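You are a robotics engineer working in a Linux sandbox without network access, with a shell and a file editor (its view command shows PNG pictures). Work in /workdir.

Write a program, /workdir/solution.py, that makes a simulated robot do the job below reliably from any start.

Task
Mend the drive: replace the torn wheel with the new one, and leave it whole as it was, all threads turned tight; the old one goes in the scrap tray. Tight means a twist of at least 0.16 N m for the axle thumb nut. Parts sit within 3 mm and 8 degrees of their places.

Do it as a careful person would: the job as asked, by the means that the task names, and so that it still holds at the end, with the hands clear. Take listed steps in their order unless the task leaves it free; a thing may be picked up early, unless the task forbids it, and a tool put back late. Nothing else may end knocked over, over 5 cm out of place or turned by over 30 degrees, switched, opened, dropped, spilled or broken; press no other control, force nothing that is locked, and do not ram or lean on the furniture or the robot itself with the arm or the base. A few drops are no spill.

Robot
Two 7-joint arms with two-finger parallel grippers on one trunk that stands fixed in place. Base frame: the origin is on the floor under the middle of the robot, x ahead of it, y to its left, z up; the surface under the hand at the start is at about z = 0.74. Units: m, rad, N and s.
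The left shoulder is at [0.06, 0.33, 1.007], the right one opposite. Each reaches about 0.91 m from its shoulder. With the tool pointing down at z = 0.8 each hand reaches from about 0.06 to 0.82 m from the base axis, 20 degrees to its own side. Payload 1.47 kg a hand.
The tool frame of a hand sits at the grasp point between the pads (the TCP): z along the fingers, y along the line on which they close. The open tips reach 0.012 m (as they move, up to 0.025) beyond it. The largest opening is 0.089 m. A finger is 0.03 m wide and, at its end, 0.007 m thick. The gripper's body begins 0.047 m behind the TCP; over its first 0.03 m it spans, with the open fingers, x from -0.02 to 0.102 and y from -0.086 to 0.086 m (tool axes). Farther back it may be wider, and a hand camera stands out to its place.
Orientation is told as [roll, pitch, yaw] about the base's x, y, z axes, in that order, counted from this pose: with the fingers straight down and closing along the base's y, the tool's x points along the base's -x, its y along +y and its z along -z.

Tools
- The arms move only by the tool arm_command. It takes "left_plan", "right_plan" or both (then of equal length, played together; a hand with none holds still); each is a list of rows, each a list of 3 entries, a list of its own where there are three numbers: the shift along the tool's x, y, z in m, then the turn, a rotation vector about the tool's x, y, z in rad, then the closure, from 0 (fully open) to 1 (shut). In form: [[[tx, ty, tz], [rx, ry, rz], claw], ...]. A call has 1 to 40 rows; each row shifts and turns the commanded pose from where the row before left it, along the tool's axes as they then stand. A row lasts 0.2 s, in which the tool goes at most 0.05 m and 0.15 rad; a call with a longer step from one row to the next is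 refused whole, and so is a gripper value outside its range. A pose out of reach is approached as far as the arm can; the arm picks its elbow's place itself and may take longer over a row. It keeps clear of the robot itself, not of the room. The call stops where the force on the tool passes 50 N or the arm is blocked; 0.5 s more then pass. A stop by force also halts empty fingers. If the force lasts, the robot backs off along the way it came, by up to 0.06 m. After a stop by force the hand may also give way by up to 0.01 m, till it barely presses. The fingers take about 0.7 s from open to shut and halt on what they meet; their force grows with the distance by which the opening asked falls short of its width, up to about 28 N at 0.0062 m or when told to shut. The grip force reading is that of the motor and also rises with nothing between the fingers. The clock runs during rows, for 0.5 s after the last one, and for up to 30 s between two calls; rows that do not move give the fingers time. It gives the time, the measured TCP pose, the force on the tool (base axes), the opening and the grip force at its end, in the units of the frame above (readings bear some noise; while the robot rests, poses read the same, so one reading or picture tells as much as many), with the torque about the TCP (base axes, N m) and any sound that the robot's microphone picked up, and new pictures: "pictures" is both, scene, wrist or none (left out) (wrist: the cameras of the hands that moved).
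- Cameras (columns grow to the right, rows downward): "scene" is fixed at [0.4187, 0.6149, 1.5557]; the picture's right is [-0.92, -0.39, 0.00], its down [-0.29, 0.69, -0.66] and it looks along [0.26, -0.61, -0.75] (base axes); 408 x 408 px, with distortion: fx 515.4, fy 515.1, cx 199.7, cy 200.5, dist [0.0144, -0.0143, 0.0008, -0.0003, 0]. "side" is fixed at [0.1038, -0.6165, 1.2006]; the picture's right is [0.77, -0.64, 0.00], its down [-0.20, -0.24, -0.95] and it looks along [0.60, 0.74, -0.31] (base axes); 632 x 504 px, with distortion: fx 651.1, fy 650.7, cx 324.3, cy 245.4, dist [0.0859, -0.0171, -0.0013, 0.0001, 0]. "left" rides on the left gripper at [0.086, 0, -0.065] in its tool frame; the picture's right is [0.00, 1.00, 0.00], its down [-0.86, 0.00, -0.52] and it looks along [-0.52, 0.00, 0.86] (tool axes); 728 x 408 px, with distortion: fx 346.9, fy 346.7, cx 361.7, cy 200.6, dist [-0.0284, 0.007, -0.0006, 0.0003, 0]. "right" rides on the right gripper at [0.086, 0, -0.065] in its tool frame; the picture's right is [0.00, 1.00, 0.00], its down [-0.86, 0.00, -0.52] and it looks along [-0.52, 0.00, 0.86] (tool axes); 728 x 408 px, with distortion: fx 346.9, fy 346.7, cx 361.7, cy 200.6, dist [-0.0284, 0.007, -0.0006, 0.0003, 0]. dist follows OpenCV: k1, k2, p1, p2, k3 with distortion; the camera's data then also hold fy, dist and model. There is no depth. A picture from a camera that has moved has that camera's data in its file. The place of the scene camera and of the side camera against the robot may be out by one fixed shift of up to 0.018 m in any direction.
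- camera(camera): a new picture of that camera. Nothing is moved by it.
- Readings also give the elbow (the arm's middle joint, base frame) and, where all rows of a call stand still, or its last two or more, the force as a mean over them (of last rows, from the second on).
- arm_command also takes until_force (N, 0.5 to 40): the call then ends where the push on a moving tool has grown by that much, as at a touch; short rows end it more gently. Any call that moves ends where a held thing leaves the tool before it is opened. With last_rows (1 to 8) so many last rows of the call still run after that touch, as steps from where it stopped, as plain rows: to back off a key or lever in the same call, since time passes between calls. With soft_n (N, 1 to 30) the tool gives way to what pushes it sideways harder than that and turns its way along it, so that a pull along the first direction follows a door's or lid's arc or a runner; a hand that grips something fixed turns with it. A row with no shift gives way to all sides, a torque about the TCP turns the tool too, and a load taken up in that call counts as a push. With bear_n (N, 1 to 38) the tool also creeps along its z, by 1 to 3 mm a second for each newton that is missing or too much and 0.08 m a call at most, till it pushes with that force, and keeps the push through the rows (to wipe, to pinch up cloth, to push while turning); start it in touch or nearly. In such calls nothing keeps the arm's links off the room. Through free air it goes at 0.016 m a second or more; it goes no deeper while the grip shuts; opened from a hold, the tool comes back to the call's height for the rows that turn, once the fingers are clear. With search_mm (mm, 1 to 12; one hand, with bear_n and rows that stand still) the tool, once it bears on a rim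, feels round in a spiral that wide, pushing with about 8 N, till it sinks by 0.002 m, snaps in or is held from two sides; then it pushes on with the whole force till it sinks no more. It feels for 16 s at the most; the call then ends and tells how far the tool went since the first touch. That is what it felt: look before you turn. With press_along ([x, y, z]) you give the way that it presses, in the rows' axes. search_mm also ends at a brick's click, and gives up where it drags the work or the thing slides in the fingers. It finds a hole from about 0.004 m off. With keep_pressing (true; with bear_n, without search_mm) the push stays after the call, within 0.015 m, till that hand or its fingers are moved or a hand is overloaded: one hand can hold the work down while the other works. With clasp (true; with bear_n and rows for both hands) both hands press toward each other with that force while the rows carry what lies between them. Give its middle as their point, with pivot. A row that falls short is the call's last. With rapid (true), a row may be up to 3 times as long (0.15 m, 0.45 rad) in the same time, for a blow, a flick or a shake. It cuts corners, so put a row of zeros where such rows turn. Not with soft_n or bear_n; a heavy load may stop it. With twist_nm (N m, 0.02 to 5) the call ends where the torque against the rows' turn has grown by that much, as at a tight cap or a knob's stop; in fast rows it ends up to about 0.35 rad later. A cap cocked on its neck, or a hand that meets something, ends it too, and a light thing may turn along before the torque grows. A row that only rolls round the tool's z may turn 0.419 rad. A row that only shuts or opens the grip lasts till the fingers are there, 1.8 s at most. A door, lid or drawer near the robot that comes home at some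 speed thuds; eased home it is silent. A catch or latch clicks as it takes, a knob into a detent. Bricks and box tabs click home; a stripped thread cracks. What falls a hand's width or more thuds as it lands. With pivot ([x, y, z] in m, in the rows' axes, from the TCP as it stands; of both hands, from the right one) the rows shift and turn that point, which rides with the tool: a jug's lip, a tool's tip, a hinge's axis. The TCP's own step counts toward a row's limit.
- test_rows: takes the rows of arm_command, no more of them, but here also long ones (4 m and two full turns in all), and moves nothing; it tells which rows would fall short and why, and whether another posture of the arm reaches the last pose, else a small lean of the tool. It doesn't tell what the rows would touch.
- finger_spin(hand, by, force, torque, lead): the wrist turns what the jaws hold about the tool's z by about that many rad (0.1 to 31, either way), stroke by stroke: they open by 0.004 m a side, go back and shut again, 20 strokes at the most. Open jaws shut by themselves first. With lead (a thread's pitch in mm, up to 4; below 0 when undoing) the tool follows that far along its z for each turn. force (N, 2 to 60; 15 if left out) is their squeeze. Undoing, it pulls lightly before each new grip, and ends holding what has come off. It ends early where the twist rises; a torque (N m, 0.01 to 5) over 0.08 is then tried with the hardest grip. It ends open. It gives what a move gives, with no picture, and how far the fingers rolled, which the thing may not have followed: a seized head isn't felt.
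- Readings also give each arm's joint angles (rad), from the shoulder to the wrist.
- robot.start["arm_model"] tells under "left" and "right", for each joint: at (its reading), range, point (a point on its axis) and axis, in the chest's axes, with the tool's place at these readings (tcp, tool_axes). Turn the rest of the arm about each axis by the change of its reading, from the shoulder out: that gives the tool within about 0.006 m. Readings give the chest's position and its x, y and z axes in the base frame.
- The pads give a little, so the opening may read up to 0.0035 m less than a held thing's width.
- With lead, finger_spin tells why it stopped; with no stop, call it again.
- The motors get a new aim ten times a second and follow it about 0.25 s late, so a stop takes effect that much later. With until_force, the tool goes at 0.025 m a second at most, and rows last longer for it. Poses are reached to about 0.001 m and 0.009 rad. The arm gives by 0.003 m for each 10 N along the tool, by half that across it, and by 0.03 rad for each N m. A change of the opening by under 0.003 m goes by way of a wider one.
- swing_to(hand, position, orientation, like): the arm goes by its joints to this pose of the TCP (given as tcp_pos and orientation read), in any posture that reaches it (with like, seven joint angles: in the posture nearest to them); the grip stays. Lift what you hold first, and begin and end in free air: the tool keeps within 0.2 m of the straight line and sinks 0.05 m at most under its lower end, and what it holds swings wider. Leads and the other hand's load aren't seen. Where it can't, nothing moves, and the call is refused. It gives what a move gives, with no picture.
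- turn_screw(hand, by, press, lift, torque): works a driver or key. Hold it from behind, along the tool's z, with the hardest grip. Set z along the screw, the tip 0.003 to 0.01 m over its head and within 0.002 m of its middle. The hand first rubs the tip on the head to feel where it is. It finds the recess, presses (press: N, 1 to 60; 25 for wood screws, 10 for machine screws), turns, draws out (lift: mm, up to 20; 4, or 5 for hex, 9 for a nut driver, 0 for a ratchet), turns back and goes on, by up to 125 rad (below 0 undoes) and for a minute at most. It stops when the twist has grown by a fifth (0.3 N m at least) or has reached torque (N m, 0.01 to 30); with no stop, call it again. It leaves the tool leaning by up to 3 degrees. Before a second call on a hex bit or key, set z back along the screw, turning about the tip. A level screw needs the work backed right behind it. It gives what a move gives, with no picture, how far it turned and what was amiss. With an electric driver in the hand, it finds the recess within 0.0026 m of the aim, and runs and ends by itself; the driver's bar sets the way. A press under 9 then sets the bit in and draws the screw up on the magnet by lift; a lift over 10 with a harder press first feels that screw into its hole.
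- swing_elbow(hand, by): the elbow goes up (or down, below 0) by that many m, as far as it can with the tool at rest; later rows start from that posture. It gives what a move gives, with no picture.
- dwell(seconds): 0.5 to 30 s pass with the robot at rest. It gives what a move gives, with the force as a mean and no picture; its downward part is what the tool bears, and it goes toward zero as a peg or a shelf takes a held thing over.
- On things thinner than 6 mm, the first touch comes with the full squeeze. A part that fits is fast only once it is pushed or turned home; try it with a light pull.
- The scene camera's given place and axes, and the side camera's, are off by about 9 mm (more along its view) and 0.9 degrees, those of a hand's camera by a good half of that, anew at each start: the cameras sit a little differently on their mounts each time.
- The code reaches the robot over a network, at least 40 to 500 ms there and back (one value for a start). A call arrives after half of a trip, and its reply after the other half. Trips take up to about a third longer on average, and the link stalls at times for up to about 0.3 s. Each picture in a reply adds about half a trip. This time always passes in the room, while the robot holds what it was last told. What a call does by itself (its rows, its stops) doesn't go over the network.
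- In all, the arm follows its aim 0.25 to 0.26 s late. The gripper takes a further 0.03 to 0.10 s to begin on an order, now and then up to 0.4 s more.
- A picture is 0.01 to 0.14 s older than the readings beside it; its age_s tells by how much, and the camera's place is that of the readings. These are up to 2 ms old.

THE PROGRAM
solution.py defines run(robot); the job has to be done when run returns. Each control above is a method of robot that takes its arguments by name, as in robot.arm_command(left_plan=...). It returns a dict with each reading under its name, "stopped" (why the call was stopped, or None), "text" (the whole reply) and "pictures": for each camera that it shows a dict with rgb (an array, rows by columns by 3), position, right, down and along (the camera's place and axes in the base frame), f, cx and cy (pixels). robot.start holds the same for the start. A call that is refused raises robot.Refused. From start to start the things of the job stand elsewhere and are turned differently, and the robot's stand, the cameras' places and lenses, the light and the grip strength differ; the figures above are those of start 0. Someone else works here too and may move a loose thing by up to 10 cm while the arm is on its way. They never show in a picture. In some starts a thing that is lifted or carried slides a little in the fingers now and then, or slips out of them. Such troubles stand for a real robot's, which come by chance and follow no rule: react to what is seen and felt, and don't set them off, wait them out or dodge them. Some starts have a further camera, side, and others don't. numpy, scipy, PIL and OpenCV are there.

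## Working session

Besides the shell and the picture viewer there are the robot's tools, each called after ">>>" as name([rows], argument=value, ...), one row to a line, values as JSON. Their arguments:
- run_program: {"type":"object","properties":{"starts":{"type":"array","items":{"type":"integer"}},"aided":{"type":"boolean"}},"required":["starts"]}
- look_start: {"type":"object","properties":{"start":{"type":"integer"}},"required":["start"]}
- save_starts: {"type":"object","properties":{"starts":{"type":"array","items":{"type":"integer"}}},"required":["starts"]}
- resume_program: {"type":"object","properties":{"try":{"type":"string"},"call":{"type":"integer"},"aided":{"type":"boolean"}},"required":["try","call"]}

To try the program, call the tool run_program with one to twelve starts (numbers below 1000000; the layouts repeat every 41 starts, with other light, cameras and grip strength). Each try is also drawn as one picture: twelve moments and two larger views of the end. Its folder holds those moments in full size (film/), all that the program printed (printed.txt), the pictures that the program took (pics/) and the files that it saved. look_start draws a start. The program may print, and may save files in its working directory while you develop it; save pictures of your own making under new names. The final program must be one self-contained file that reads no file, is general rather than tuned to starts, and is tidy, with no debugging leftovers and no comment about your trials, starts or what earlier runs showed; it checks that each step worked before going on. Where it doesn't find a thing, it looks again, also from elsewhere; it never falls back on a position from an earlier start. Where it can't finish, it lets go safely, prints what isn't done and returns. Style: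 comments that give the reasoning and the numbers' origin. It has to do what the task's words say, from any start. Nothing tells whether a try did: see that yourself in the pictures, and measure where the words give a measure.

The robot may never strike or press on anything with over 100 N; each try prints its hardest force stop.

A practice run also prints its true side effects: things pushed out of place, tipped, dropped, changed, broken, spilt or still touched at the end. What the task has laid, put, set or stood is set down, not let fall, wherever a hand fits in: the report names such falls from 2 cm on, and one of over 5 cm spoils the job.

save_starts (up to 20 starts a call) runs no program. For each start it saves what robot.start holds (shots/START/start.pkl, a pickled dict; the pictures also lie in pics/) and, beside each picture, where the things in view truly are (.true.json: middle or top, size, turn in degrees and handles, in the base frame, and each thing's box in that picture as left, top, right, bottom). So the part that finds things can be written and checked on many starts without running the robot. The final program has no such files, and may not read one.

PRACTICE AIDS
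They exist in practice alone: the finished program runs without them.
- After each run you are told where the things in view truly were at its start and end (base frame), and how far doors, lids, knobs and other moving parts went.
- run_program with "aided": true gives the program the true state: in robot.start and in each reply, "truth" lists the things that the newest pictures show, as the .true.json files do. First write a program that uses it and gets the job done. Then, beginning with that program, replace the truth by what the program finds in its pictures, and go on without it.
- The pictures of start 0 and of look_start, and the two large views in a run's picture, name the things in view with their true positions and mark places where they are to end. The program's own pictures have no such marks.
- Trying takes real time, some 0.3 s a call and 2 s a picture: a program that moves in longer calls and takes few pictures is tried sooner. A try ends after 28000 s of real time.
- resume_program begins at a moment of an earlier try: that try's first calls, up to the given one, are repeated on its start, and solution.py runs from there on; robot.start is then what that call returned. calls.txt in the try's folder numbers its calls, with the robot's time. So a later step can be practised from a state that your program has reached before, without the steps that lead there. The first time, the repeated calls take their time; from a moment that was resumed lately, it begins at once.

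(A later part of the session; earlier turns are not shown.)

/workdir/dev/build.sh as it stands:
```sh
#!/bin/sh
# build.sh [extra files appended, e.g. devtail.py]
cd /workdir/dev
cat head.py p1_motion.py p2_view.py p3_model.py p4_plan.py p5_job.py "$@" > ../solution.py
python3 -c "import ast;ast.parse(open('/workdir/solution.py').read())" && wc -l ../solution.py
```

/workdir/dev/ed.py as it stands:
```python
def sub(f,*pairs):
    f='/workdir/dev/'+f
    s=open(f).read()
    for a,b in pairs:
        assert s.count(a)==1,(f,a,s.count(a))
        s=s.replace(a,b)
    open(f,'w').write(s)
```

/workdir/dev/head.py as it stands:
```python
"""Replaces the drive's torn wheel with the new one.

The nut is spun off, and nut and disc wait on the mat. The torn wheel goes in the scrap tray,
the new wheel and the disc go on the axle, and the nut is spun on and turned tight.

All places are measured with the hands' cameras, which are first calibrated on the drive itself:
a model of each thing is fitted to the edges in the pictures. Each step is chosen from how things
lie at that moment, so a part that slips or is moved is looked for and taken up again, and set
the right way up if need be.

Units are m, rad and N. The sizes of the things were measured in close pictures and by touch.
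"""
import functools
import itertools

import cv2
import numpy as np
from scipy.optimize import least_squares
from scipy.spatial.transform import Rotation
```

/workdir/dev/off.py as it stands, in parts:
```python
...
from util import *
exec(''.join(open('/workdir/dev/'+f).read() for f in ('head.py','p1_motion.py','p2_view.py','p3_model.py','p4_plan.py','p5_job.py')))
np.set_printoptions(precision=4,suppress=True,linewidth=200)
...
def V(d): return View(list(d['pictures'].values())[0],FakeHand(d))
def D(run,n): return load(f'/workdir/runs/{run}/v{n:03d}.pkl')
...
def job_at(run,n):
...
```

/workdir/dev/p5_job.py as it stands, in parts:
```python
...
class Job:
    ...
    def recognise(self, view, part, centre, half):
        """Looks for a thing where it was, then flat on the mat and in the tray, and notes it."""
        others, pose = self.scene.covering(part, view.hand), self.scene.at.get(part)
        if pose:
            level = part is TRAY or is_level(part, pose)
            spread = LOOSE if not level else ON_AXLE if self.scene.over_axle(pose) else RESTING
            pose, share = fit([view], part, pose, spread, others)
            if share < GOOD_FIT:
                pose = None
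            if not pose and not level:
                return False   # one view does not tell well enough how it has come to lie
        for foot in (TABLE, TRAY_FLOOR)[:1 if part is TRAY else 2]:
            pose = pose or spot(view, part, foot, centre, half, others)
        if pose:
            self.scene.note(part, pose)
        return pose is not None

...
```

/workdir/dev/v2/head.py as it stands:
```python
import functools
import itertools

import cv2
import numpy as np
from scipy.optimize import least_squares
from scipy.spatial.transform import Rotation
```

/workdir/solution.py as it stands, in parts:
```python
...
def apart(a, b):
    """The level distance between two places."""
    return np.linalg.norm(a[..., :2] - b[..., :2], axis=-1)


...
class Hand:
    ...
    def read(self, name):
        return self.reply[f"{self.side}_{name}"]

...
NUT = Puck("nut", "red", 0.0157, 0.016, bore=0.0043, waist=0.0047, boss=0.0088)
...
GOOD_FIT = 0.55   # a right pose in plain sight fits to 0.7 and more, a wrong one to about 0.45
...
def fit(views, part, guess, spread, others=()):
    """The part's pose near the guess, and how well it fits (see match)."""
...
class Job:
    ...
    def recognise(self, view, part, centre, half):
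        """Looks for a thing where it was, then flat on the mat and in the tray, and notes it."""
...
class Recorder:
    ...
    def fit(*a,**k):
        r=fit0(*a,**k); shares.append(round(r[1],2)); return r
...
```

```bash
cd /workdir/dev; python3 summ.py 023_start87 023_start88 023_start84 023_start64 | cut -c1-170 | grep -v "^[0-9]" | head -70; echo; grep -h "recognise .* False" ../runs/01[89]*/calls_log.txt ../runs/02[0-3]*/calls_log.txt | grep -v "tray\|\[\]" | grep -v "0.494, 0.253" | cut -c8-150 | head -40
```

```text
== 023_start64
   151 PRINT Trying again: INJECTED drop of the disc at r 0.077.
   159 inspect disc True 0.93 [ 0.5096 -0.1695 0.74 ] err [ 0.6 -0.5 0. ] tilt 0 truth [0.509, -0.169, 0.746] tilt 0
   192 PRINT Trying again: INJECTED drop of the nut at r 0.110.
   203 inspect nut False 0.00 {'centre': [0.348, -0.7, 0.756], 'tilt': 90}
   235 inspect nut False 0.08 {'centre': [0.348, -0.7, 0.756], 'tilt': 90}
   244 inspect nut False 0.17 {'centre': [0.348, -0.7, 0.756], 'tilt': 90}
   273 inspect nut False 0.02 {'centre': [0.348, -0.7, 0.756], 'tilt': 90}
   305 inspect nut False 0.32 {'centre': [0.348, -0.7, 0.756], 'tilt': 90}
   314 inspect nut False 0.19 {'centre': [0.348, -0.7, 0.756], 'tilt': 90}
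   342 inspect nut False 0.00 {'centre': [0.348, -0.7, 0.756], 'tilt': 90}
   374 inspect nut False 0.67 {'centre': [0.348, -0.7, 0.756], 'tilt': 90}
   383 inspect nut False 0.18 {'centre': [0.348, -0.7, 0.756], 'tilt': 90}
   383 PRINT Stopped: the nut is nowhere to be seen.
   384 PRINT Not done: put the new wheel on; put the disc on; put the nut on; turn the nut tight.
== 023_start84
   25 recognise scrap tray True 0.58 [0.5573 0.2602 0.7399] err [2.3 3.2 0.4] yaw -0.5 tilt 0 truth [0.555, 0.257, 0.752] tilt 0
   116 recognise disc False 0.06 {'centre': [0.456, -0.074, 0.746], 'tilt': 0}
   116 PRINT Trying again: the disc is not where it was.
   126 inspect disc True 0.92 [ 0.4565 -0.0744 0.74 ] err [ 0.5 -0.4 0. ] tilt 0 truth [0.456, -0.074, 0.746] tilt 0
   137 PRINT Trying again: INJECTED drop of the disc at r 0.018.
   145 inspect disc True 0.92 [0.5739 0.062 0.8237] err [-0.3 0.5 -0. ] tilt 29 truth [0.577, 0.062, 0.829] tilt 151
   155 GRIP disc lean 10 rel 20 a -0 d -0.4
   161 LAND disc tip 0 lean 19
   201 PRINT Trying again: INJECTED drop of the nut at r 0.135.
   212 inspect nut False 0.00 {'centre': [0.765, -0.414, 0.756], 'tilt': 90}
   224 inspect nut True 0.80 [ 0.7705 -0.4083 0.7557] err [-0.2 0.1 -0.3] tilt 90 truth [0.765, -0.414, 0.756] tilt 90
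   235 GRIP nut lean 28 rel 60 a -2 d 5.4
   241 hold nut 0.75 [ 10.5 -0.3 -27.9] rel 54.8 err [ 0.2 -0.2 -3.6] tilt 10 truth [0.487, 0.03, 0.902] tilt 17
   241 LAND nut tip 10 lean 45
   256 inspect nut True 0.88 [0.4893 0.0333 0.74 ] err [0.3 0.3 0. ] tilt 0 truth [0.489, 0.033, 0.748] tilt 0
   292 PRINT The drive is mended and its nut is tight, and the torn wheel is in the scrap tray.
== 023_start87
   126 PRINT Trying again: INJECTED drop of the disc at r 0.076.
   134 inspect disc True 0.91 [ 0.4913 -0.1095 0.7466] err [-0.4 0.4 0.4] tilt 17 truth [0.49, -0.11, 0.752] tilt 16
   161 inspect disc True 0.93 [ 0.4913 -0.1095 0.7461] err [-0.3 0.5 -0.1] tilt 15 truth [0.49, -0.11, 0.752] tilt 16
   172 GRIP disc lean 15 rel 0 a 1 d 3.9
   244 PRINT Trying again: INJECTED drop of the nut at r 0.129.
   255 inspect nut False 0.00 {'centre': [0.615, -0.435, 0.756], 'tilt': 90}
   265 inspect nut True 0.77 [ 0.6069 -0.4352 0.7558] err [-0.1 0.2 -0.3] tilt 90 truth [0.615, -0.435, 0.756] tilt 90
   275 GRIP nut lean 30 rel 60 a 1 d 3.4
   280 hold nut 0.58 [ 12.8 -0.1 -29.2] rel 59.4 err [ 0.4 -0.8 -4.6] tilt 20 truth [0.57, -0.206, 0.904] tilt 21
   280 LAND nut tip 20 lean 39
   292 inspect nut True 0.88 [ 0.573 -0.2078 0.74 ] err [-0. 0.2 0. ] tilt 0 truth [0.573, -0.208, 0.748] tilt 0
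   296 recognise nut False 0.08 {'centre': [0.5, -0.223, 0.748], 'tilt': 0}
   296 PRINT Trying again: the nut is not where it was.
   305 inspect nut True 0.85 [ 0.4995 -0.2229 0.74 ] err [-0.5 0.1 0. ] tilt 0 truth [0.5, -0.223, 0.748] tilt 0
   345 PRINT The drive is mended and its nut is tight, and the torn wheel is in the scrap tray.
== 023_start88
   125 PRINT Trying again: INJECTED drop of the disc at r 0.011.
   133 inspect disc True 0.88 [ 0.5936 -0.1595 0.8238] err [ 0.3 -0. -0.5] tilt 20 truth [0.592, -0.158, 0.83] tilt 159
   137 recognise disc True 0.98 [ 0.5944 -0.1608 0.8219] err [ 1. -1.1 -2.6] tilt 22 truth [0.592, -0.158, 0.83] tilt 159
   142 GRIP disc lean 20 rel 40 a 11 d 2.9
   148 LAND disc tip 0 lean 39
   178 recognise nut False 0.08 {'centre': [0.601, -0.285, 0.748], 'tilt': 0}
   178 PRINT Trying again: the nut is not where it was.
   187 inspect nut True 0.92 [ 0.6014 -0.285 0.74 ] err [0.4 0. 0. ] tilt 0 truth [0.601, -0.285, 0.748] tilt 0
   198 PRINT Trying again: INJECTED drop of the nut at r 0.063.
   208 inspect nut True 0.81 [ 0.5559 -0.1665 0.8377] err [ 0.8 0.3 -0.4] tilt 106 truth [0.548, -0.164, 0.836] tilt 105
   220 PRINT Trying again: the disc slipped out of the fingers.
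   228 inspect disc True 0.87 [ 0.5652 -0.1298 0.826 ] err [0.2 0.2 0. ] tilt 0 truth [0.565, -0.13, 0.832] tilt 180
   251 recognise nut False 0.00 {'centre': [0.547, -0.16, 0.8], 'tilt': 115}
   251 PRINT Trying again: the nut is not where it was.
   259 inspect nut False 0.52 {'centre': [0.547, -0.16, 0.8], 'tilt': 115}
   283 inspect nut False 0.49 {'centre': [0.547, -0.16, 0.8], 'tilt': 115}
   298 inspect nut False 0.44 {'centre': [0.547, -0.16, 0.8], 'tilt': 115}
   325 inspect nut True 0.89 [ 0.5109 -0.2333 0.7565] err [-0.1 -0.6 0.5] tilt 178 truth [0.511, -0.233, 0.748] tilt 180
   334 GRIP nut lean 46 rel 130 a 11 d 3.2
   341 LAND nut tip 100 lean 32
   353 inspect nut True 0.84 [ 0.4635 -0.0449 0.7559] err [ 0.4 -0. -0.2] tilt 91 truth [0.462, -0.037, 0.756] tilt 90

 recognise nut False [0.0] {'centre': [0.469, -0.335, 0.748], 'tilt': 0}
 recognise new wheel False [0.35, 0.37, 0.33, 0.34, 0.2, 0.28, 0.36, 0.38, 0.35, 0.34, 0.22, 0.32] {'centre': [0.734, -0.423, 0.757], 'tilt': 0
 recognise new wheel False [0.2, 0.28, 0.16, 0.22, 0.18, 0.2, 0.24, 0.3, 0.16, 0.19, 0.2, 0.27] {'centre': [0.734, -0.423, 0.757], 'tilt': 0}
 recognise new wheel False [0.25, 0.33, 0.22, 0.26, 0.25, 0.25, 0.27, 0.33, 0.2, 0.25, 0.22, 0.23] {'centre': [0.505, -0.394, 0.757], 'tilt': 0
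 recognise new wheel False [0.18, 0.23, 0.27, 0.3, 0.13, 0.16, 0.22, 0.22, 0.26, 0.29, 0.15, 0.15] {'centre': [0.505, -0.394, 0.757], 'tilt': 0
 recognise new wheel False [0.31, 0.36, 0.26, 0.26, 0.33, 0.32, 0.37, 0.38, 0.28, 0.28, 0.31, 0.35] {'centre': [0.505, -0.394, 0.757], 'tilt': 
 recognise disc False [0.02] {'centre': [0.376, -0.209, 0.746], 'tilt': 0}
 recognise new wheel False [0.32, 0.31, 0.38, 0.37, 0.29, 0.37, 0.33, 0.33, 0.29, 0.32, 0.29, 0.35] {'centre': [0.737, 0.014, 0.757], 'tilt': 0
 recognise new wheel False [0.36, 0.34, 0.28, 0.38, 0.17, 0.32, 0.36, 0.34, 0.27, 0.43, 0.2, 0.3] {'centre': [0.748, -0.392, 0.757], 'tilt': 0}
 recognise new wheel False [0.3, 0.33, 0.0, 0.0, 0.39, 0.36, 0.3, 0.32, 0.0, 0.0, 0.37, 0.34] {'centre': [0.748, -0.392, 0.757], 'tilt': 0}
 recognise new wheel False [0.22, 0.26, 0.35, 0.38, 0.31, 0.3, 0.24, 0.26, 0.29, 0.36, 0.27, 0.29] {'centre': [0.718, -0.236, 0.757], 'tilt': 0
 recognise new wheel False [0.23, 0.23, 0.3, 0.29, 0.15, 0.17, 0.2, 0.26, 0.3, 0.31, 0.13, 0.16] {'centre': [0.718, -0.236, 0.757], 'tilt': 0}
 recognise new wheel False [0.33, 0.34, 0.32, 0.41, 0.23, 0.23, 0.29, 0.33, 0.26, 0.38, 0.25, 0.24] {'centre': [0.718, -0.236, 0.757], 'tilt': 
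 recognise new wheel False [0.22, 0.28, 0.32, 0.33, 0.19, 0.27, 0.23, 0.34, 0.29, 0.35, 0.23, 0.23] {'centre': [0.457, -0.273, 0.757], 'tilt': 
 recognise new wheel False [0.22, 0.26, 0.25, 0.24, 0.23, 0.26, 0.23, 0.24, 0.24, 0.23, 0.2, 0.26] {'centre': [0.457, -0.273, 0.757], 'tilt': 0
 recognise disc False [0.0, 0.03, 0.03] {'centre': [0.528, 0.027, 0.746], 'tilt': 0}
 recognise new wheel False [0.35, 0.44, 0.39, 0.46, 0.39, 0.41, 0.42, 0.45, 0.39, 0.37, 0.37, 0.41] {'centre': [0.821, -0.3, 0.757], 'tilt': 0}
 recognise new wheel False [0.21, 0.26, 0.0, 0.01, 0.23, 0.26, 0.25, 0.27, 0.0, 0.02, 0.2, 0.17] {'centre': [0.821, -0.3, 0.757], 'tilt': 0}
 recognise new wheel False [0.38, 0.41, 0.42, 0.45, 0.26, 0.2, 0.37, 0.4, 0.36, 0.41, 0.21, 0.2] {'centre': [0.821, -0.3, 0.757], 'tilt': 0}
 recognise new wheel False [0.34, 0.28, 0.36, 0.38, 0.36, 0.3, 0.34, 0.35, 0.33, 0.37, 0.35, 0.32] {'centre': [0.737, 0.014, 0.757], 'tilt': 0}
 recognise new wheel False [0.02, 0.02, 0.09, 0.11, 0.04, 0.04, 0.02, 0.03, 0.08, 0.12, 0.04, 0.04] {'centre': [0.737, 0.014, 0.757], 'tilt': 0
 recognise new wheel False [0.39, 0.42, 0.28, 0.3, 0.33, 0.4, 0.41, 0.39, 0.26, 0.28, 0.33, 0.38] {'centre': [0.737, 0.014, 0.757], 'tilt': 0}
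 recognise new wheel False [0.39, 0.48, 0.23, 0.34, 0.34, 0.29, 0.4, 0.49, 0.39, 0.4, 0.29, 0.35] {'centre': [0.748, -0.392, 0.757], 'tilt': 0}
 recognise new wheel False [0.0, 0.0, 0.28, 0.35, 0.01, 0.01, 0.0, 0.0, 0.29, 0.35, 0.0, 0.01] {'centre': [0.748, -0.392, 0.757], 'tilt': 0}
 recognise new wheel False [0.41, 0.37, 0.25, 0.26, 0.2, 0.31, 0.41, 0.45, 0.27, 0.26, 0.24, 0.31] {'centre': [0.821, -0.3, 0.757], 'tilt': 0}
 recognise new wheel False [0.19, 0.25, 0.01, 0.01, 0.25, 0.25, 0.19, 0.25, 0.01, 0.01, 0.25, 0.25] {'centre': [0.821, -0.3, 0.757], 'tilt': 0}
 recognise new wheel False [0.41, 0.4, 0.4, 0.44, 0.41, 0.39, 0.36, 0.36, 0.29, 0.37, 0.25, 0.41] {'centre': [0.821, -0.3, 0.757], 'tilt': 0}
 recognise new wheel False [0.33, 0.38, 0.32, 0.37, 0.31, 0.41, 0.4, 0.36, 0.26, 0.29, 0.23, 0.28] {'centre': [0.737, 0.014, 0.757], 'tilt': 0}
 recognise new wheel False [0.02, 0.03, 0.19, 0.21, 0.02, 0.02, 0.03, 0.01, 0.18, 0.29, 0.01, 0.01] {'centre': [0.737, 0.014, 0.757], 'tilt': 0
 recognise new wheel False [0.28, 0.31, 0.21, 0.3, 0.34, 0.38, 0.37, 0.32, 0.27, 0.23, 0.33, 0.38] {'centre': [0.737, 0.014, 0.757], 'tilt': 0}
 recognise new wheel False [0.24, 0.29, 0.29, 0.39, 0.29, 0.33, 0.26, 0.24, 0.27, 0.35, 0.26, 0.27] {'centre': [0.718, -0.236, 0.757], 'tilt': 
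 recognise new wheel False [0.17, 0.22, 0.13, 0.17, 0.31, 0.28, 0.17, 0.22, 0.11, 0.2, 0.31, 0.27] {'centre': [0.718, -0.236, 0.757], 'tilt': 0
 recognise new wheel False [0.33, 0.31, 0.27, 0.28, 0.3, 0.3, 0.29, 0.32, 0.23, 0.24, 0.31, 0.31] {'centre': [0.718, -0.236, 0.757], 'tilt': 0}
 recognise disc False [0.0, 0.03, 0.03, 0.06, 0.03] {'centre': [0.456, -0.074, 0.746], 'tilt': 0}
 recognise nut False [0.0, 0.08, 0.08] {'centre': [0.5, -0.223, 0.748], 'tilt': 0}
 recognise new wheel False [0.22, 0.25, 0.24, 0.29, 0.27, 0.33, 0.19, 0.26, 0.24, 0.36, 0.24, 0.34] {'centre': [0.505, -0.394, 0.757], 'tilt': 
 recognise new wheel False [0.19, 0.23, 0.16, 0.26, 0.2, 0.35, 0.2, 0.22, 0.2, 0.22, 0.17, 0.21] {'centre': [0.505, -0.394, 0.757], 'tilt': 0}
 recognise new wheel False [0.29, 0.3, 0.15, 0.24, 0.24, 0.26, 0.3, 0.32, 0.18, 0.26, 0.21, 0.27] {'centre': [0.505, -0.394, 0.757], 'tilt': 0}
 recognise nut False [0.0, 0.07, 0.08] {'centre': [0.601, -0.285, 0.748], 'tilt': 0}
 recognise nut False [0.0] {'centre': [0.547, -0.16, 0.8], 'tilt': 115}
```

```bash
cd /workdir/dev; cat off.py; python3 - <<'E'
from ed import sub
sub('p5_job.py',("""            pose, share = fit([view], part, pose, spread, others)
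            if share < GOOD_FIT:
                pose = None
            if not pose and not level:
                return False   # one view does not tell well enough how it has come to lie
""","""            pose, share = fit([view], part, pose, spread, others)
            if share < GOOD_FIT and not level:
                # One poor view cannot tell how it has come to lie, only whether it is still there.
                return share > GOOD_FIT - 0.2
            if share < GOOD_FIT:
                pose = None
"""))
E
./build.sh; awk 'length>100' ../solution.py
```

```text
# offline: rebuild the scene from a recorded picture
import sys,time; sys.path.insert(0,'/workdir/dev')
from util import *
exec(''.join(open('/workdir/dev/'+f).read() for f in ('head.py','p1_motion.py','p2_view.py','p3_model.py','p4_plan.py','p5_job.py')))
np.set_printoptions(precision=4,suppress=True,linewidth=200)
PARTS={p.name:p for p in (NUT,DISC,OLD_WHEEL,NEW_WHEEL,TRAY)}
class FakeHand:
    part=None
    def __init__(s,d):
        side=list(d['pictures'])[0]; s.mount=d['mount']; s.opening=d[side+'_gripper_width']
        s.pose=Pose(d[side+'_tcp_pos'],R=Rotation.from_euler('xyz',d[side+'_orientation']).as_matrix())
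        if d.get('part'): s.part=PARTS[d['part']]; s.hold=Pose(d['hold2'][0],R=d['hold2'][1]); s.part_pose=s.pose@s.hold
def V(d): return View(list(d['pictures'].values())[0],FakeHand(d))
def D(run,n): return load(f'/workdir/runs/{run}/v{n:03d}.pkl')
class FakeRobot:
    def __init__(s,d): s.start=d
def job_at(run,n):
    d=D(run,n); st=int(run.split('start')[1])%41
    j=Job(FakeRobot(load(f'/workdir/shots/{st if st<30 else 0}/start.pkl'))); s=j.scene
    s.axle=Pose(*d['axle']); j.hands.sort(key=lambda h:apart(h.shoulder,s.axle.p))
    cal=[V(load(f)) for f in sorted(glob.glob(f'/workdir/runs/{run}/v*.pkl'))[5:10]]
    for v in cal: v.set_mount(np.zeros(6))
    s.fixtures=fixtures(cal,s.axle)
    for p,(pp,R) in d['at2'].items(): s.at[PARTS[p]]=Pose(pp,R=R)
    return j
def draw(view,part,pose,others=(),im=None):
    im=np.clip(view.rgb,0,255).astype(np.uint8).copy() if im is None else im
    m=visible_marks(view,part,pose,others)
    for u,v in (view.project(pose.place(m.points)) if len(m.points) else []): cv2.circle(im,(int(round(u)),int(round(v))),1,(255,255,0),-1)
    return im
1760 ../solution.py
```

```bash
cd /workdir/dev; cat > t25.py <<'E'
exec(open('/workdir/dev/off.py').read())
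for run,ns in (('023_start66',(113,169,183,477,603)),('023_start88',(251,178)),('023_start87',(296,))):
    for n in ns:
        j=job_at(run,n); d=D(run,n); v=V(d); before=j.scene.at[NUT]
        ok=j.recognise(v,NUT,before.p,0.14)
        print(run,n,ok,'moved %.1f mm'%(1e3*apart(before.p,j.scene.at[NUT].p)))
E
python3 t25.py; python3 -m pyflakes ../solution.py 2>&1 | head; grep -n "truth\|open(\|pickle\|start [0-9]" ../solution.py | head; cp ../solution.py /workdir/dev/final_candidate.py
```

```text
023_start66 113 True moved 0.0 mm
023_start66 169 True moved 0.0 mm
023_start66 183 True moved 0.0 mm
023_start66 477 True moved 0.0 mm
023_start66 603 True moved 1.9 mm
023_start88 251 False moved 0.0 mm
023_start88 178 False moved 0.0 mm
023_start87 296 False moved 0.0 mm
python3.13: No module named pyflakes
```

>>> run_program(starts=[30,31,32,33,34,35,36,37,38,39,40], aided=false)

```text
start 30: the program ran to its end; ended at 657 s after 167 calls; force stops 0; side effects: none; picture: runs/024_start30/film.png
truly, at the start (base frame, m): new wheel middle [0.598, -0.264, 0.757], turned 8.0 degrees; clamp disc middle [0.615, -0.13, 0.832], turned -90.0 degrees; axle thumb nut middle [0.615, -0.13, 0.846], turned -90.0 degrees; torn wheel middle [0.615, -0.13, 0.809], turned -90.0 degrees; scrap top [0.641, 0.07, 0.744], turned -87.0 degrees; scrap tray middle [0.641, 0.07, 0.752], turned -87.0 degrees
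truly, at the end (base frame, m): new wheel middle [0.615, -0.13, 0.809], turned -30.0 degrees; clamp disc middle [0.615, -0.13, 0.832], turned -58.0 degrees; axle thumb nut middle [0.615, -0.13, 0.846], turned -41.0 degrees; torn wheel middle [0.64, 0.069, 0.761], turned -37.0 degrees; scrap top [0.641, 0.07, 0.744], turned -87.0 degrees; colour tile middle [0.555, 0.82, 0.749], turned -82.0 degrees; white spares box lid flap middle [0.575, 0.921, 0.741], turned to 0.0 degrees (shut 90.0, open 0.0)
truly, parts that move: white spares box lid flap turns from 90 (shut) to 0 (open) degrees: 0 at the start, 0 to 0 on the way, 0 at the end
Bringing the nut to the mat.
Bringing the disc to the mat.
Bringing the torn wheel to the tray.
Bringing the new wheel to the axle.
Bringing the disc to the axle.
Bringing the nut to the axle.
The drive is mended and its nut is tight, and the torn wheel is in the scrap tray.

start 31: the program ran to its end; ended at 682 s after 172 calls; force stops 0; side effects: none; picture: runs/024_start31/film.png
truly, at the start (base frame, m): new wheel middle [0.569, -0.386, 0.757], turned 149.0 degrees; clamp disc middle [0.615, -0.08, 0.832], turned -90.0 degrees; axle thumb nut middle [0.615, -0.08, 0.846], turned -90.0 degrees; torn wheel middle [0.615, -0.08, 0.809], turned -90.0 degrees; scrap top [0.649, 0.103, 0.744], turned -70.0 degrees
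truly, at the end (base frame, m): new wheel middle [0.615, -0.08, 0.809], turned 150.0 degrees; clamp disc middle [0.615, -0.079, 0.832], turned -66.0 degrees; axle thumb nut middle [0.615, -0.08, 0.846], turned 8.0 degrees; torn wheel middle [0.646, 0.103, 0.761], turned -100.0 degrees; scrap top [0.649, 0.103, 0.744], turned -70.0 degrees; colour tile middle [0.555, 0.87, 0.749], turned -82.0 degrees
Bringing the nut to the mat.
Bringing the disc to the mat.
Bringing the torn wheel to the tray.
Bringing the new wheel to the axle.
Bringing the disc to the axle.
Bringing the nut to the axle.
The drive is mended and its nut is tight, and the torn wheel is in the scrap tray.

start 32: the program ran to its end; ended at 693 s after 176 calls; force stops 0; side effects: none; picture: runs/024_start32/film.png
truly, at the start (base frame, m): new wheel middle [0.737, -0.156, 0.757], turned 51.0 degrees; clamp disc middle [0.565, -0.03, 0.832], turned -90.0 degrees; axle thumb nut middle [0.565, -0.03, 0.846], turned -90.0 degrees; torn wheel middle [0.565, -0.03, 0.809], turned -90.0 degrees; scrap top [0.53, 0.234, 0.744], turned -98.0 degrees; scrap tray middle [0.53, 0.234, 0.752], turned -98.0 degrees
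truly, at the end (base frame, m): new wheel middle [0.565, -0.03, 0.809], turned 90.0 degrees; clamp disc middle [0.565, -0.03, 0.832], turned -65.0 degrees; axle thumb nut middle [0.565, -0.03, 0.846], turned -31.0 degrees; torn wheel middle [0.532, 0.234, 0.761], turned -68.0 degrees; scrap top [0.53, 0.234, 0.744], turned -98.0 degrees; colour tile middle [0.505, 0.92, 0.749], turned -82.0 degrees; scrap tray middle [0.53, 0.234, 0.752], turned -98.0 degrees
Bringing the nut to the mat.
Bringing the disc to the mat.
Bringing the torn wheel to the tray.
Bringing the new wheel to the axle.
Bringing the disc to the axle.
Bringing the nut to the axle.
The drive is mended and its nut is tight, and the torn wheel is in the scrap tray.

start 33: the program ran to its end; ended at 688 s after 184 calls; force stops 0; side effects: none; picture: runs/024_start33/film.png
truly, at the start (base frame, m): new wheel middle [0.573, -0.255, 0.757], turned 152.0 degrees; clamp disc middle [0.665, -0.13, 0.832], turned -90.0 degrees; axle thumb nut middle [0.665, -0.13, 0.846], turned -90.0 degrees; torn wheel middle [0.665, -0.13, 0.809], turned -90.0 degrees; scrap top [0.663, 0.162, 0.744], turned -92.0 degrees
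truly, at the end (base frame, m): new wheel middle [0.665, -0.13, 0.809], turned 150.0 degrees; clamp disc middle [0.665, -0.13, 0.832], turned -77.0 degrees; axle thumb nut middle [0.665, -0.13, 0.846], turned -54.0 degrees; torn wheel middle [0.664, 0.161, 0.761], turned -42.0 degrees; scrap top [0.663, 0.162, 0.744], turned -92.0 degrees; colour tile middle [0.605, 0.82, 0.749], turned -82.0 degrees; white spares box lid flap middle [0.625, 0.921, 0.741], turned to 0.0 degrees (shut 90.0, open 0.0)
truly, parts that move: white spares box lid flap turns from 90 (shut) to 0 (open) degrees: 0 at the start, 0 to 0 on the way, 0 at the end
Bringing the nut to the mat.
Bringing the disc to the mat.
Bringing the torn wheel to the mat.
Bringing the torn wheel to the tray.
Bringing the new wheel to the axle.
Bringing the disc to the axle.
Bringing the nut to the axle.
The drive is mended and its nut is tight, and the torn wheel is in the scrap tray.

start 34: the program ran to its end; ended at 812 s after 221 calls; force stops 0; side effects: none; picture: runs/024_start34/film.png
truly, at the start (base frame, m): new wheel middle [0.723, -0.192, 0.757], turned 62.0 degrees; clamp disc middle [0.615, -0.03, 0.832], turned -90.0 degrees; axle thumb nut middle [0.615, -0.03, 0.846], turned -90.0 degrees; torn wheel middle [0.615, -0.03, 0.809], turned -90.0 degrees; scrap top [0.687, 0.236, 0.744], turned -119.0 degrees
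truly, at the end (base frame, m): new wheel middle [0.615, -0.029, 0.809], turned 90.0 degrees; clamp disc middle [0.615, -0.029, 0.832], turned -76.0 degrees; axle thumb nut middle [0.615, -0.03, 0.846], turned -113.0 degrees; torn wheel middle [0.688, 0.236, 0.761], turned -9.0 degrees; scrap top [0.687, 0.236, 0.744], turned -119.0 degrees; colour tile middle [0.555, 0.92, 0.749], turned -82.0 degrees; scrap tray middle [0.687, 0.236, 0.752], turned -119.0 degrees
Bringing the nut to the mat.
Bringing the disc to the mat.
Trying again: the disc slipped out of the fingers.
Bringing the torn wheel to the tray.
Bringing the new wheel to the axle.
Trying again: the new wheel slipped out of the fingers.
Bringing the new wheel to the axle.
Trying again: the new wheel slipped out of the fingers.
Bringing the new wheel to the axle.
Bringing the disc to the axle.
Bringing the nut to the axle.
The drive is mended and its nut is tight, and the torn wheel is in the scrap tray.

start 35: the program ran to its end; ended at 629 s after 170 calls; force stops 0; side effects: none; picture: runs/024_start35/film.png
truly, at the start (base frame, m): new wheel middle [0.667, -0.236, 0.757], turned 173.0 degrees; clamp disc middle [0.615, -0.03, 0.832], turned -90.0 degrees; axle thumb nut middle [0.615, -0.03, 0.846], turned -90.0 degrees; torn wheel middle [0.615, -0.03, 0.809], turned -90.0 degrees; scrap top [0.531, 0.182, 0.744], turned -101.0 degrees; scrap tray middle [0.531, 0.182, 0.752], turned -101.0 degrees
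truly, at the end (base frame, m): new wheel middle [0.615, -0.03, 0.809], turned 149.0 degrees; clamp disc middle [0.615, -0.03, 0.832], turned -57.0 degrees; axle thumb nut middle [0.615, -0.03, 0.846], turned -47.0 degrees; torn wheel middle [0.531, 0.181, 0.761], turned -31.0 degrees; scrap top [0.531, 0.182, 0.744], turned -101.0 degrees; colour tile middle [0.555, 0.92, 0.749], turned -82.0 degrees
Bringing the nut to the mat.
Bringing the disc to the mat.
Bringing the torn wheel to the tray.
Bringing the new wheel to the axle.
Trying again: the new wheel has moved.
Bringing the new wheel to the axle.
Bringing the disc to the axle.
Bringing the nut to the axle.
The drive is mended and its nut is tight, and the torn wheel is in the scrap tray.

start 36: the program ran to its end; ended at 921 s after 248 calls; force stops 0; side effects: none; picture: runs/024_start36/film.png
truly, at the start (base frame, m): new wheel middle [0.719, -0.386, 0.757], turned 25.0 degrees; clamp disc middle [0.565, -0.08, 0.832], turned -90.0 degrees; axle thumb nut middle [0.565, -0.08, 0.846], turned -90.0 degrees; torn wheel middle [0.565, -0.08, 0.809], turned -90.0 degrees; scrap top [0.566, 0.151, 0.744], turned -115.0 degrees; scrap tray middle [0.566, 0.151, 0.752], turned -115.0 degrees
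truly, at the end (base frame, m): new wheel middle [0.565, -0.08, 0.809], turned 30.0 degrees; clamp disc middle [0.565, -0.08, 0.832], turned -66.0 degrees; axle thumb nut middle [0.565, -0.08, 0.846], turned -101.0 degrees; torn wheel middle [0.566, 0.151, 0.761], turned -26.0 degrees; scrap top [0.566, 0.151, 0.744], turned -115.0 degrees; colour tile middle [0.505, 0.87, 0.749], turned -82.0 degrees
Bringing the nut to the mat.
Bringing the disc to the mat.
Bringing the torn wheel to the tray.
Bringing the new wheel to the axle.
Bringing the disc to the axle.
Bringing the nut to the axle.
Trying again: the nut is not where it was.
Bringing the nut to the axle.
Trying again: the nut slipped out of the fingers.
Bringing the nut to the mat.
Bringing the nut to the mat.
Bringing the nut to the axle.
The drive is mended and its nut is tight, and the torn wheel is in the scrap tray.

start 37: the program ran to its end; ended at 663 s after 175 calls; force stops 0; side effects: none; picture: runs/024_start37/film.png
truly, at the start (base frame, m): new wheel middle [0.558, -0.164, 0.757], turned -85.0 degrees; clamp disc middle [0.565, -0.03, 0.832], turned -90.0 degrees; axle thumb nut middle [0.565, -0.03, 0.846], turned -90.0 degrees; torn wheel middle [0.565, -0.03, 0.809], turned -90.0 degrees; scrap top [0.576, 0.153, 0.744], turned -102.0 degrees; scrap tray middle [0.576, 0.153, 0.752], turned -102.0 degrees
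truly, at the end (base frame, m): new wheel middle [0.565, -0.03, 0.809], turned -90.0 degrees; clamp disc middle [0.565, -0.029, 0.832], turned -76.0 degrees; axle thumb nut middle [0.565, -0.03, 0.846], turned -96.0 degrees; torn wheel middle [0.577, 0.153, 0.761], turned -92.0 degrees; scrap top [0.576, 0.153, 0.744], turned -102.0 degrees; colour tile middle [0.505, 0.92, 0.749], turned -82.0 degrees
Bringing the nut to the mat.
Bringing the disc to the mat.
Bringing the torn wheel to the tray.
Bringing the new wheel to the axle.
Bringing the disc to the axle.
Bringing the nut to the axle.
The drive is mended and its nut is tight, and the torn wheel is in the scrap tray.

start 38: the program ran to its end; ended at 683 s after 183 calls; force stops 0; side effects: none; picture: runs/024_start38/film.png
truly, at the start (base frame, m): new wheel middle [0.678, -0.293, 0.757], turned -166.0 degrees; clamp disc middle [0.665, -0.08, 0.832], turned -90.0 degrees; axle thumb nut middle [0.665, -0.08, 0.846], turned -90.0 degrees; torn wheel middle [0.665, -0.08, 0.809], turned -90.0 degrees; scrap top [0.664, 0.186, 0.744], turned -94.0 degrees; scrap tray middle [0.664, 0.186, 0.752], turned -94.0 degrees
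truly, at the end (base frame, m): new wheel middle [0.665, -0.08, 0.809], turned -152.0 degrees; clamp disc middle [0.665, -0.08, 0.832], turned -60.0 degrees; axle thumb nut middle [0.665, -0.08, 0.846], turned 84.0 degrees; torn wheel middle [0.664, 0.186, 0.761], turned -4.0 degrees; scrap top [0.664, 0.186, 0.744], turned -94.0 degrees
Bringing the nut to the mat.
Bringing the disc to the mat.
Bringing the torn wheel to the mat.
Bringing the torn wheel to the tray.
Bringing the new wheel to the axle.
Bringing the disc to the axle.
Bringing the nut to the axle.
The drive is mended and its nut is tight, and the torn wheel is in the scrap tray.

start 39: the program ran to its end; ended at 640 s after 164 calls; force stops 0; side effects: none; picture: runs/024_start39/film.png
truly, at the start (base frame, m): new wheel middle [0.593, -0.294, 0.757], turned 121.0 degrees; clamp disc middle [0.565, -0.08, 0.832], turned -90.0 degrees; axle thumb nut middle [0.565, -0.08, 0.846], turned -90.0 degrees; torn wheel middle [0.565, -0.08, 0.809], turned -90.0 degrees; scrap top [0.559, 0.08, 0.744], turned -86.0 degrees; scrap tray middle [0.559, 0.08, 0.752], turned -86.0 degrees
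truly, at the end (base frame, m): new wheel middle [0.565, -0.08, 0.809], turned 150.0 degrees; clamp disc middle [0.565, -0.08, 0.832], turned 34.0 degrees; axle thumb nut middle [0.565, -0.08, 0.846], turned -54.0 degrees; torn wheel middle [0.56, 0.081, 0.761], turned -76.0 degrees; scrap top [0.559, 0.08, 0.744], turned -86.0 degrees; colour tile middle [0.505, 0.87, 0.749], turned -82.0 degrees
Bringing the nut to the mat.
Bringing the disc to the mat.
Bringing the torn wheel to the tray.
Bringing the new wheel to the axle.
Bringing the disc to the axle.
Bringing the nut to the axle.
The drive is mended and its nut is tight, and the torn wheel is in the scrap tray.

start 40: the program ran to its end; ended at 714 s after 199 calls; force stops 0; side effects: none; picture: runs/024_start40/film.png
truly, at the start (base frame, m): new wheel middle [0.676, -0.388, 0.757], turned 144.0 degrees; clamp disc middle [0.615, -0.13, 0.832], turned -90.0 degrees; axle thumb nut middle [0.615, -0.13, 0.846], turned -90.0 degrees; torn wheel middle [0.615, -0.13, 0.809], turned -90.0 degrees; scrap top [0.631, 0.067, 0.744], turned -94.0 degrees; scrap tray middle [0.631, 0.067, 0.752], turned -94.0 degrees
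truly, at the end (base frame, m): new wheel middle [0.615, -0.13, 0.809], turned -150.0 degrees; clamp disc middle [0.615, -0.129, 0.832], turned 9.0 degrees; axle thumb nut middle [0.615, -0.13, 0.846], turned 35.0 degrees; torn wheel middle [0.629, 0.068, 0.761], turned -84.0 degrees; scrap top [0.631, 0.067, 0.744], turned -94.0 degrees
Bringing the nut to the mat.
Trying again: the nut slipped out of the fingers.
Bringing the disc to the mat.
Bringing the torn wheel to the tray.
Bringing the new wheel to the axle.
Bringing the disc to the axle.
Bringing the nut to the mat.
Bringing the nut to the axle.
The drive is mended and its nut is tight, and the torn wheel is in the scrap tray.
```

```bash
cd /workdir; cmp solution.py dev/final_candidate.py && echo same; ls runs/024_start36 runs/024_start36/pics | tail -12; grep -n "spin" runs/024_start36/calls.txt | cut -c1-260; for r in runs/024_start*; do echo -n "$r: "; grep spin $r/calls.txt | tail -1 | cut -c1-200; done
```

```text
same
267_right.json
267_right.png
269_right.json
269_right.png
271_right.json
271_right.png
275_right.json
275_right.png
279_right.json
279_right.png
283_left.json
283_left.png
35:35 149.8 s finger_spin
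38:38 226.1 s finger_spin
41:41 273.3 s finger_spin
230:230 753.6 s finger_spin
239:239 829.2 s finger_spin
242:242 899.7 s finger_spin
runs/024_start30: 161 635.3 s finger_spin
runs/024_start31: 165 660.1 s finger_spin
runs/024_start32: 169 673.2 s finger_spin
runs/024_start33: 177 667.2 s finger_spin
runs/024_start34: 213 790.2 s finger_spin
runs/024_start35: 163 608.9 s finger_spin
runs/024_start36: 242 899.7 s finger_spin
runs/024_start37: 168 641.1 s finger_spin
runs/024_start38: 176 663.6 s finger_spin
runs/024_start39: 157 618.4 s finger_spin
runs/024_start40: 192 693.1 s finger_spin
```

View /workdir/runs/024_start36/film.png

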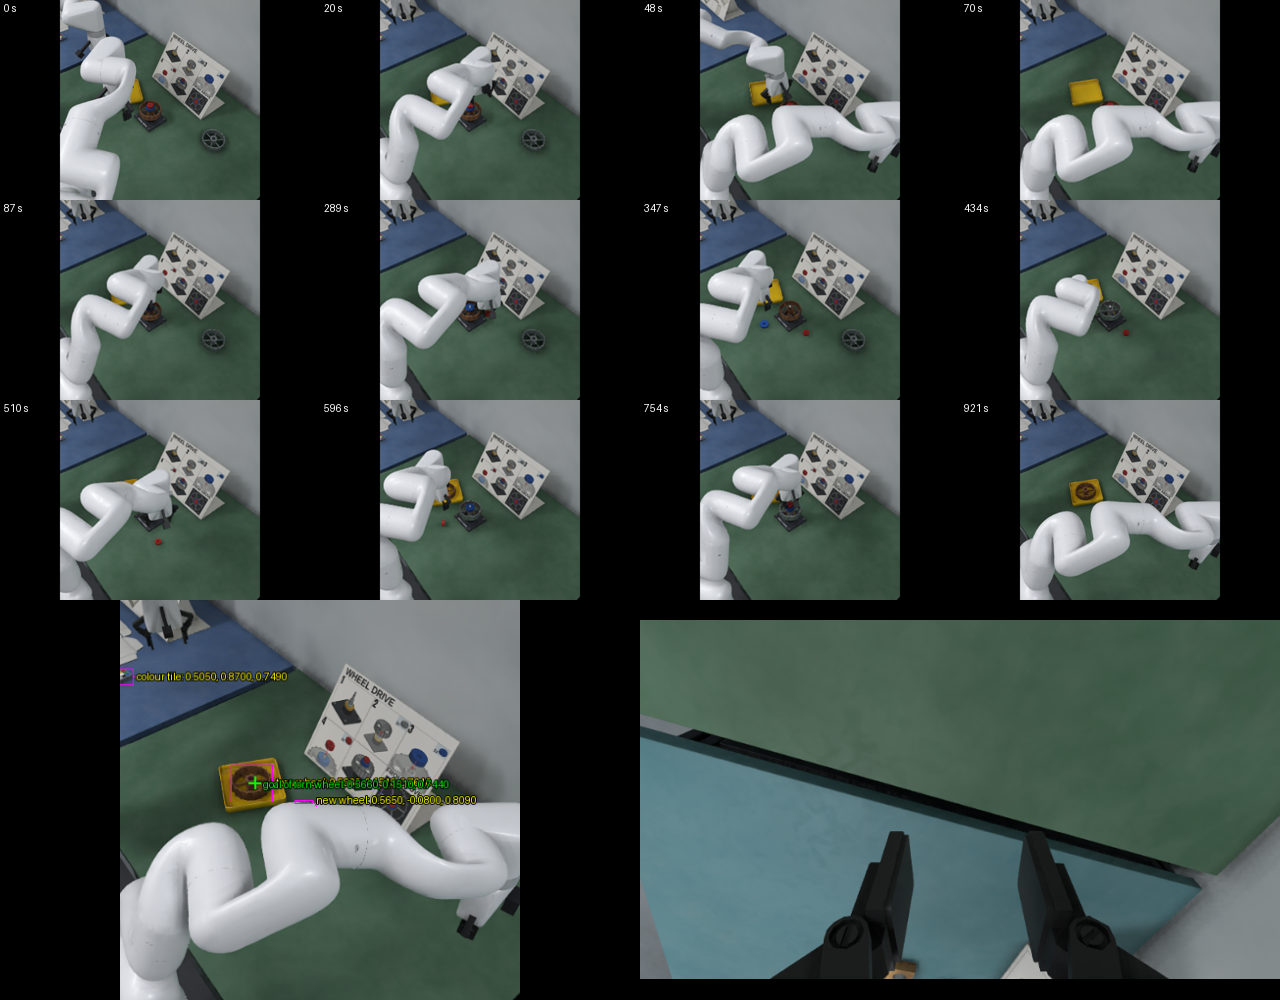

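```bash
cd /workdir; python3 - <<'E'
import glob
from PIL import Image, ImageDraw
runs=sorted(glob.glob('runs/024_start*'))
W,H=330,185
sheet=Image.new('RGB',(W*4,H*6))
for i,r in enumerate(runs):
    pics=sorted(glob.glob(r+'/pics/*.png'))[-2:]
    for k,p in enumerate(pics):
        im=Image.open(p).convert('RGB').resize((W,H)); ImageDraw.Draw(im).text((4,4),r[-2:]+' '+p.split('/')[-1],fill=(255,255,0))
        sheet.paste(im,(W*(2*(i%2)+k),H*(i//2)))
sheet.save('tmp/final_sheet.png')
E
```

```text
(no output)
```

View /workdir/tmp/final_sheet.png

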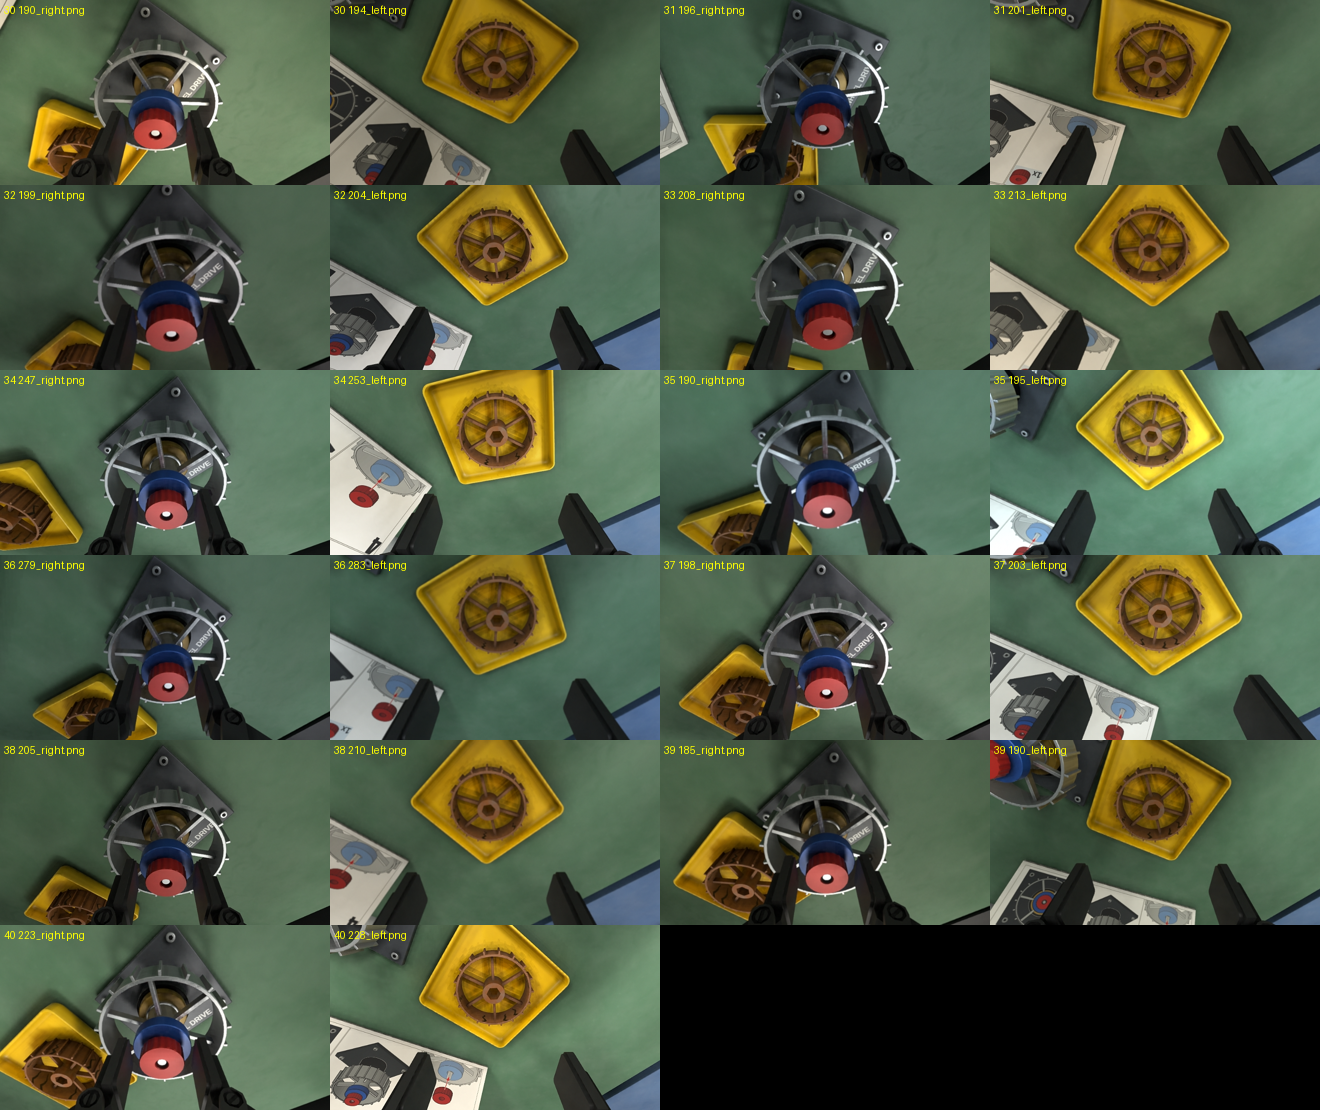

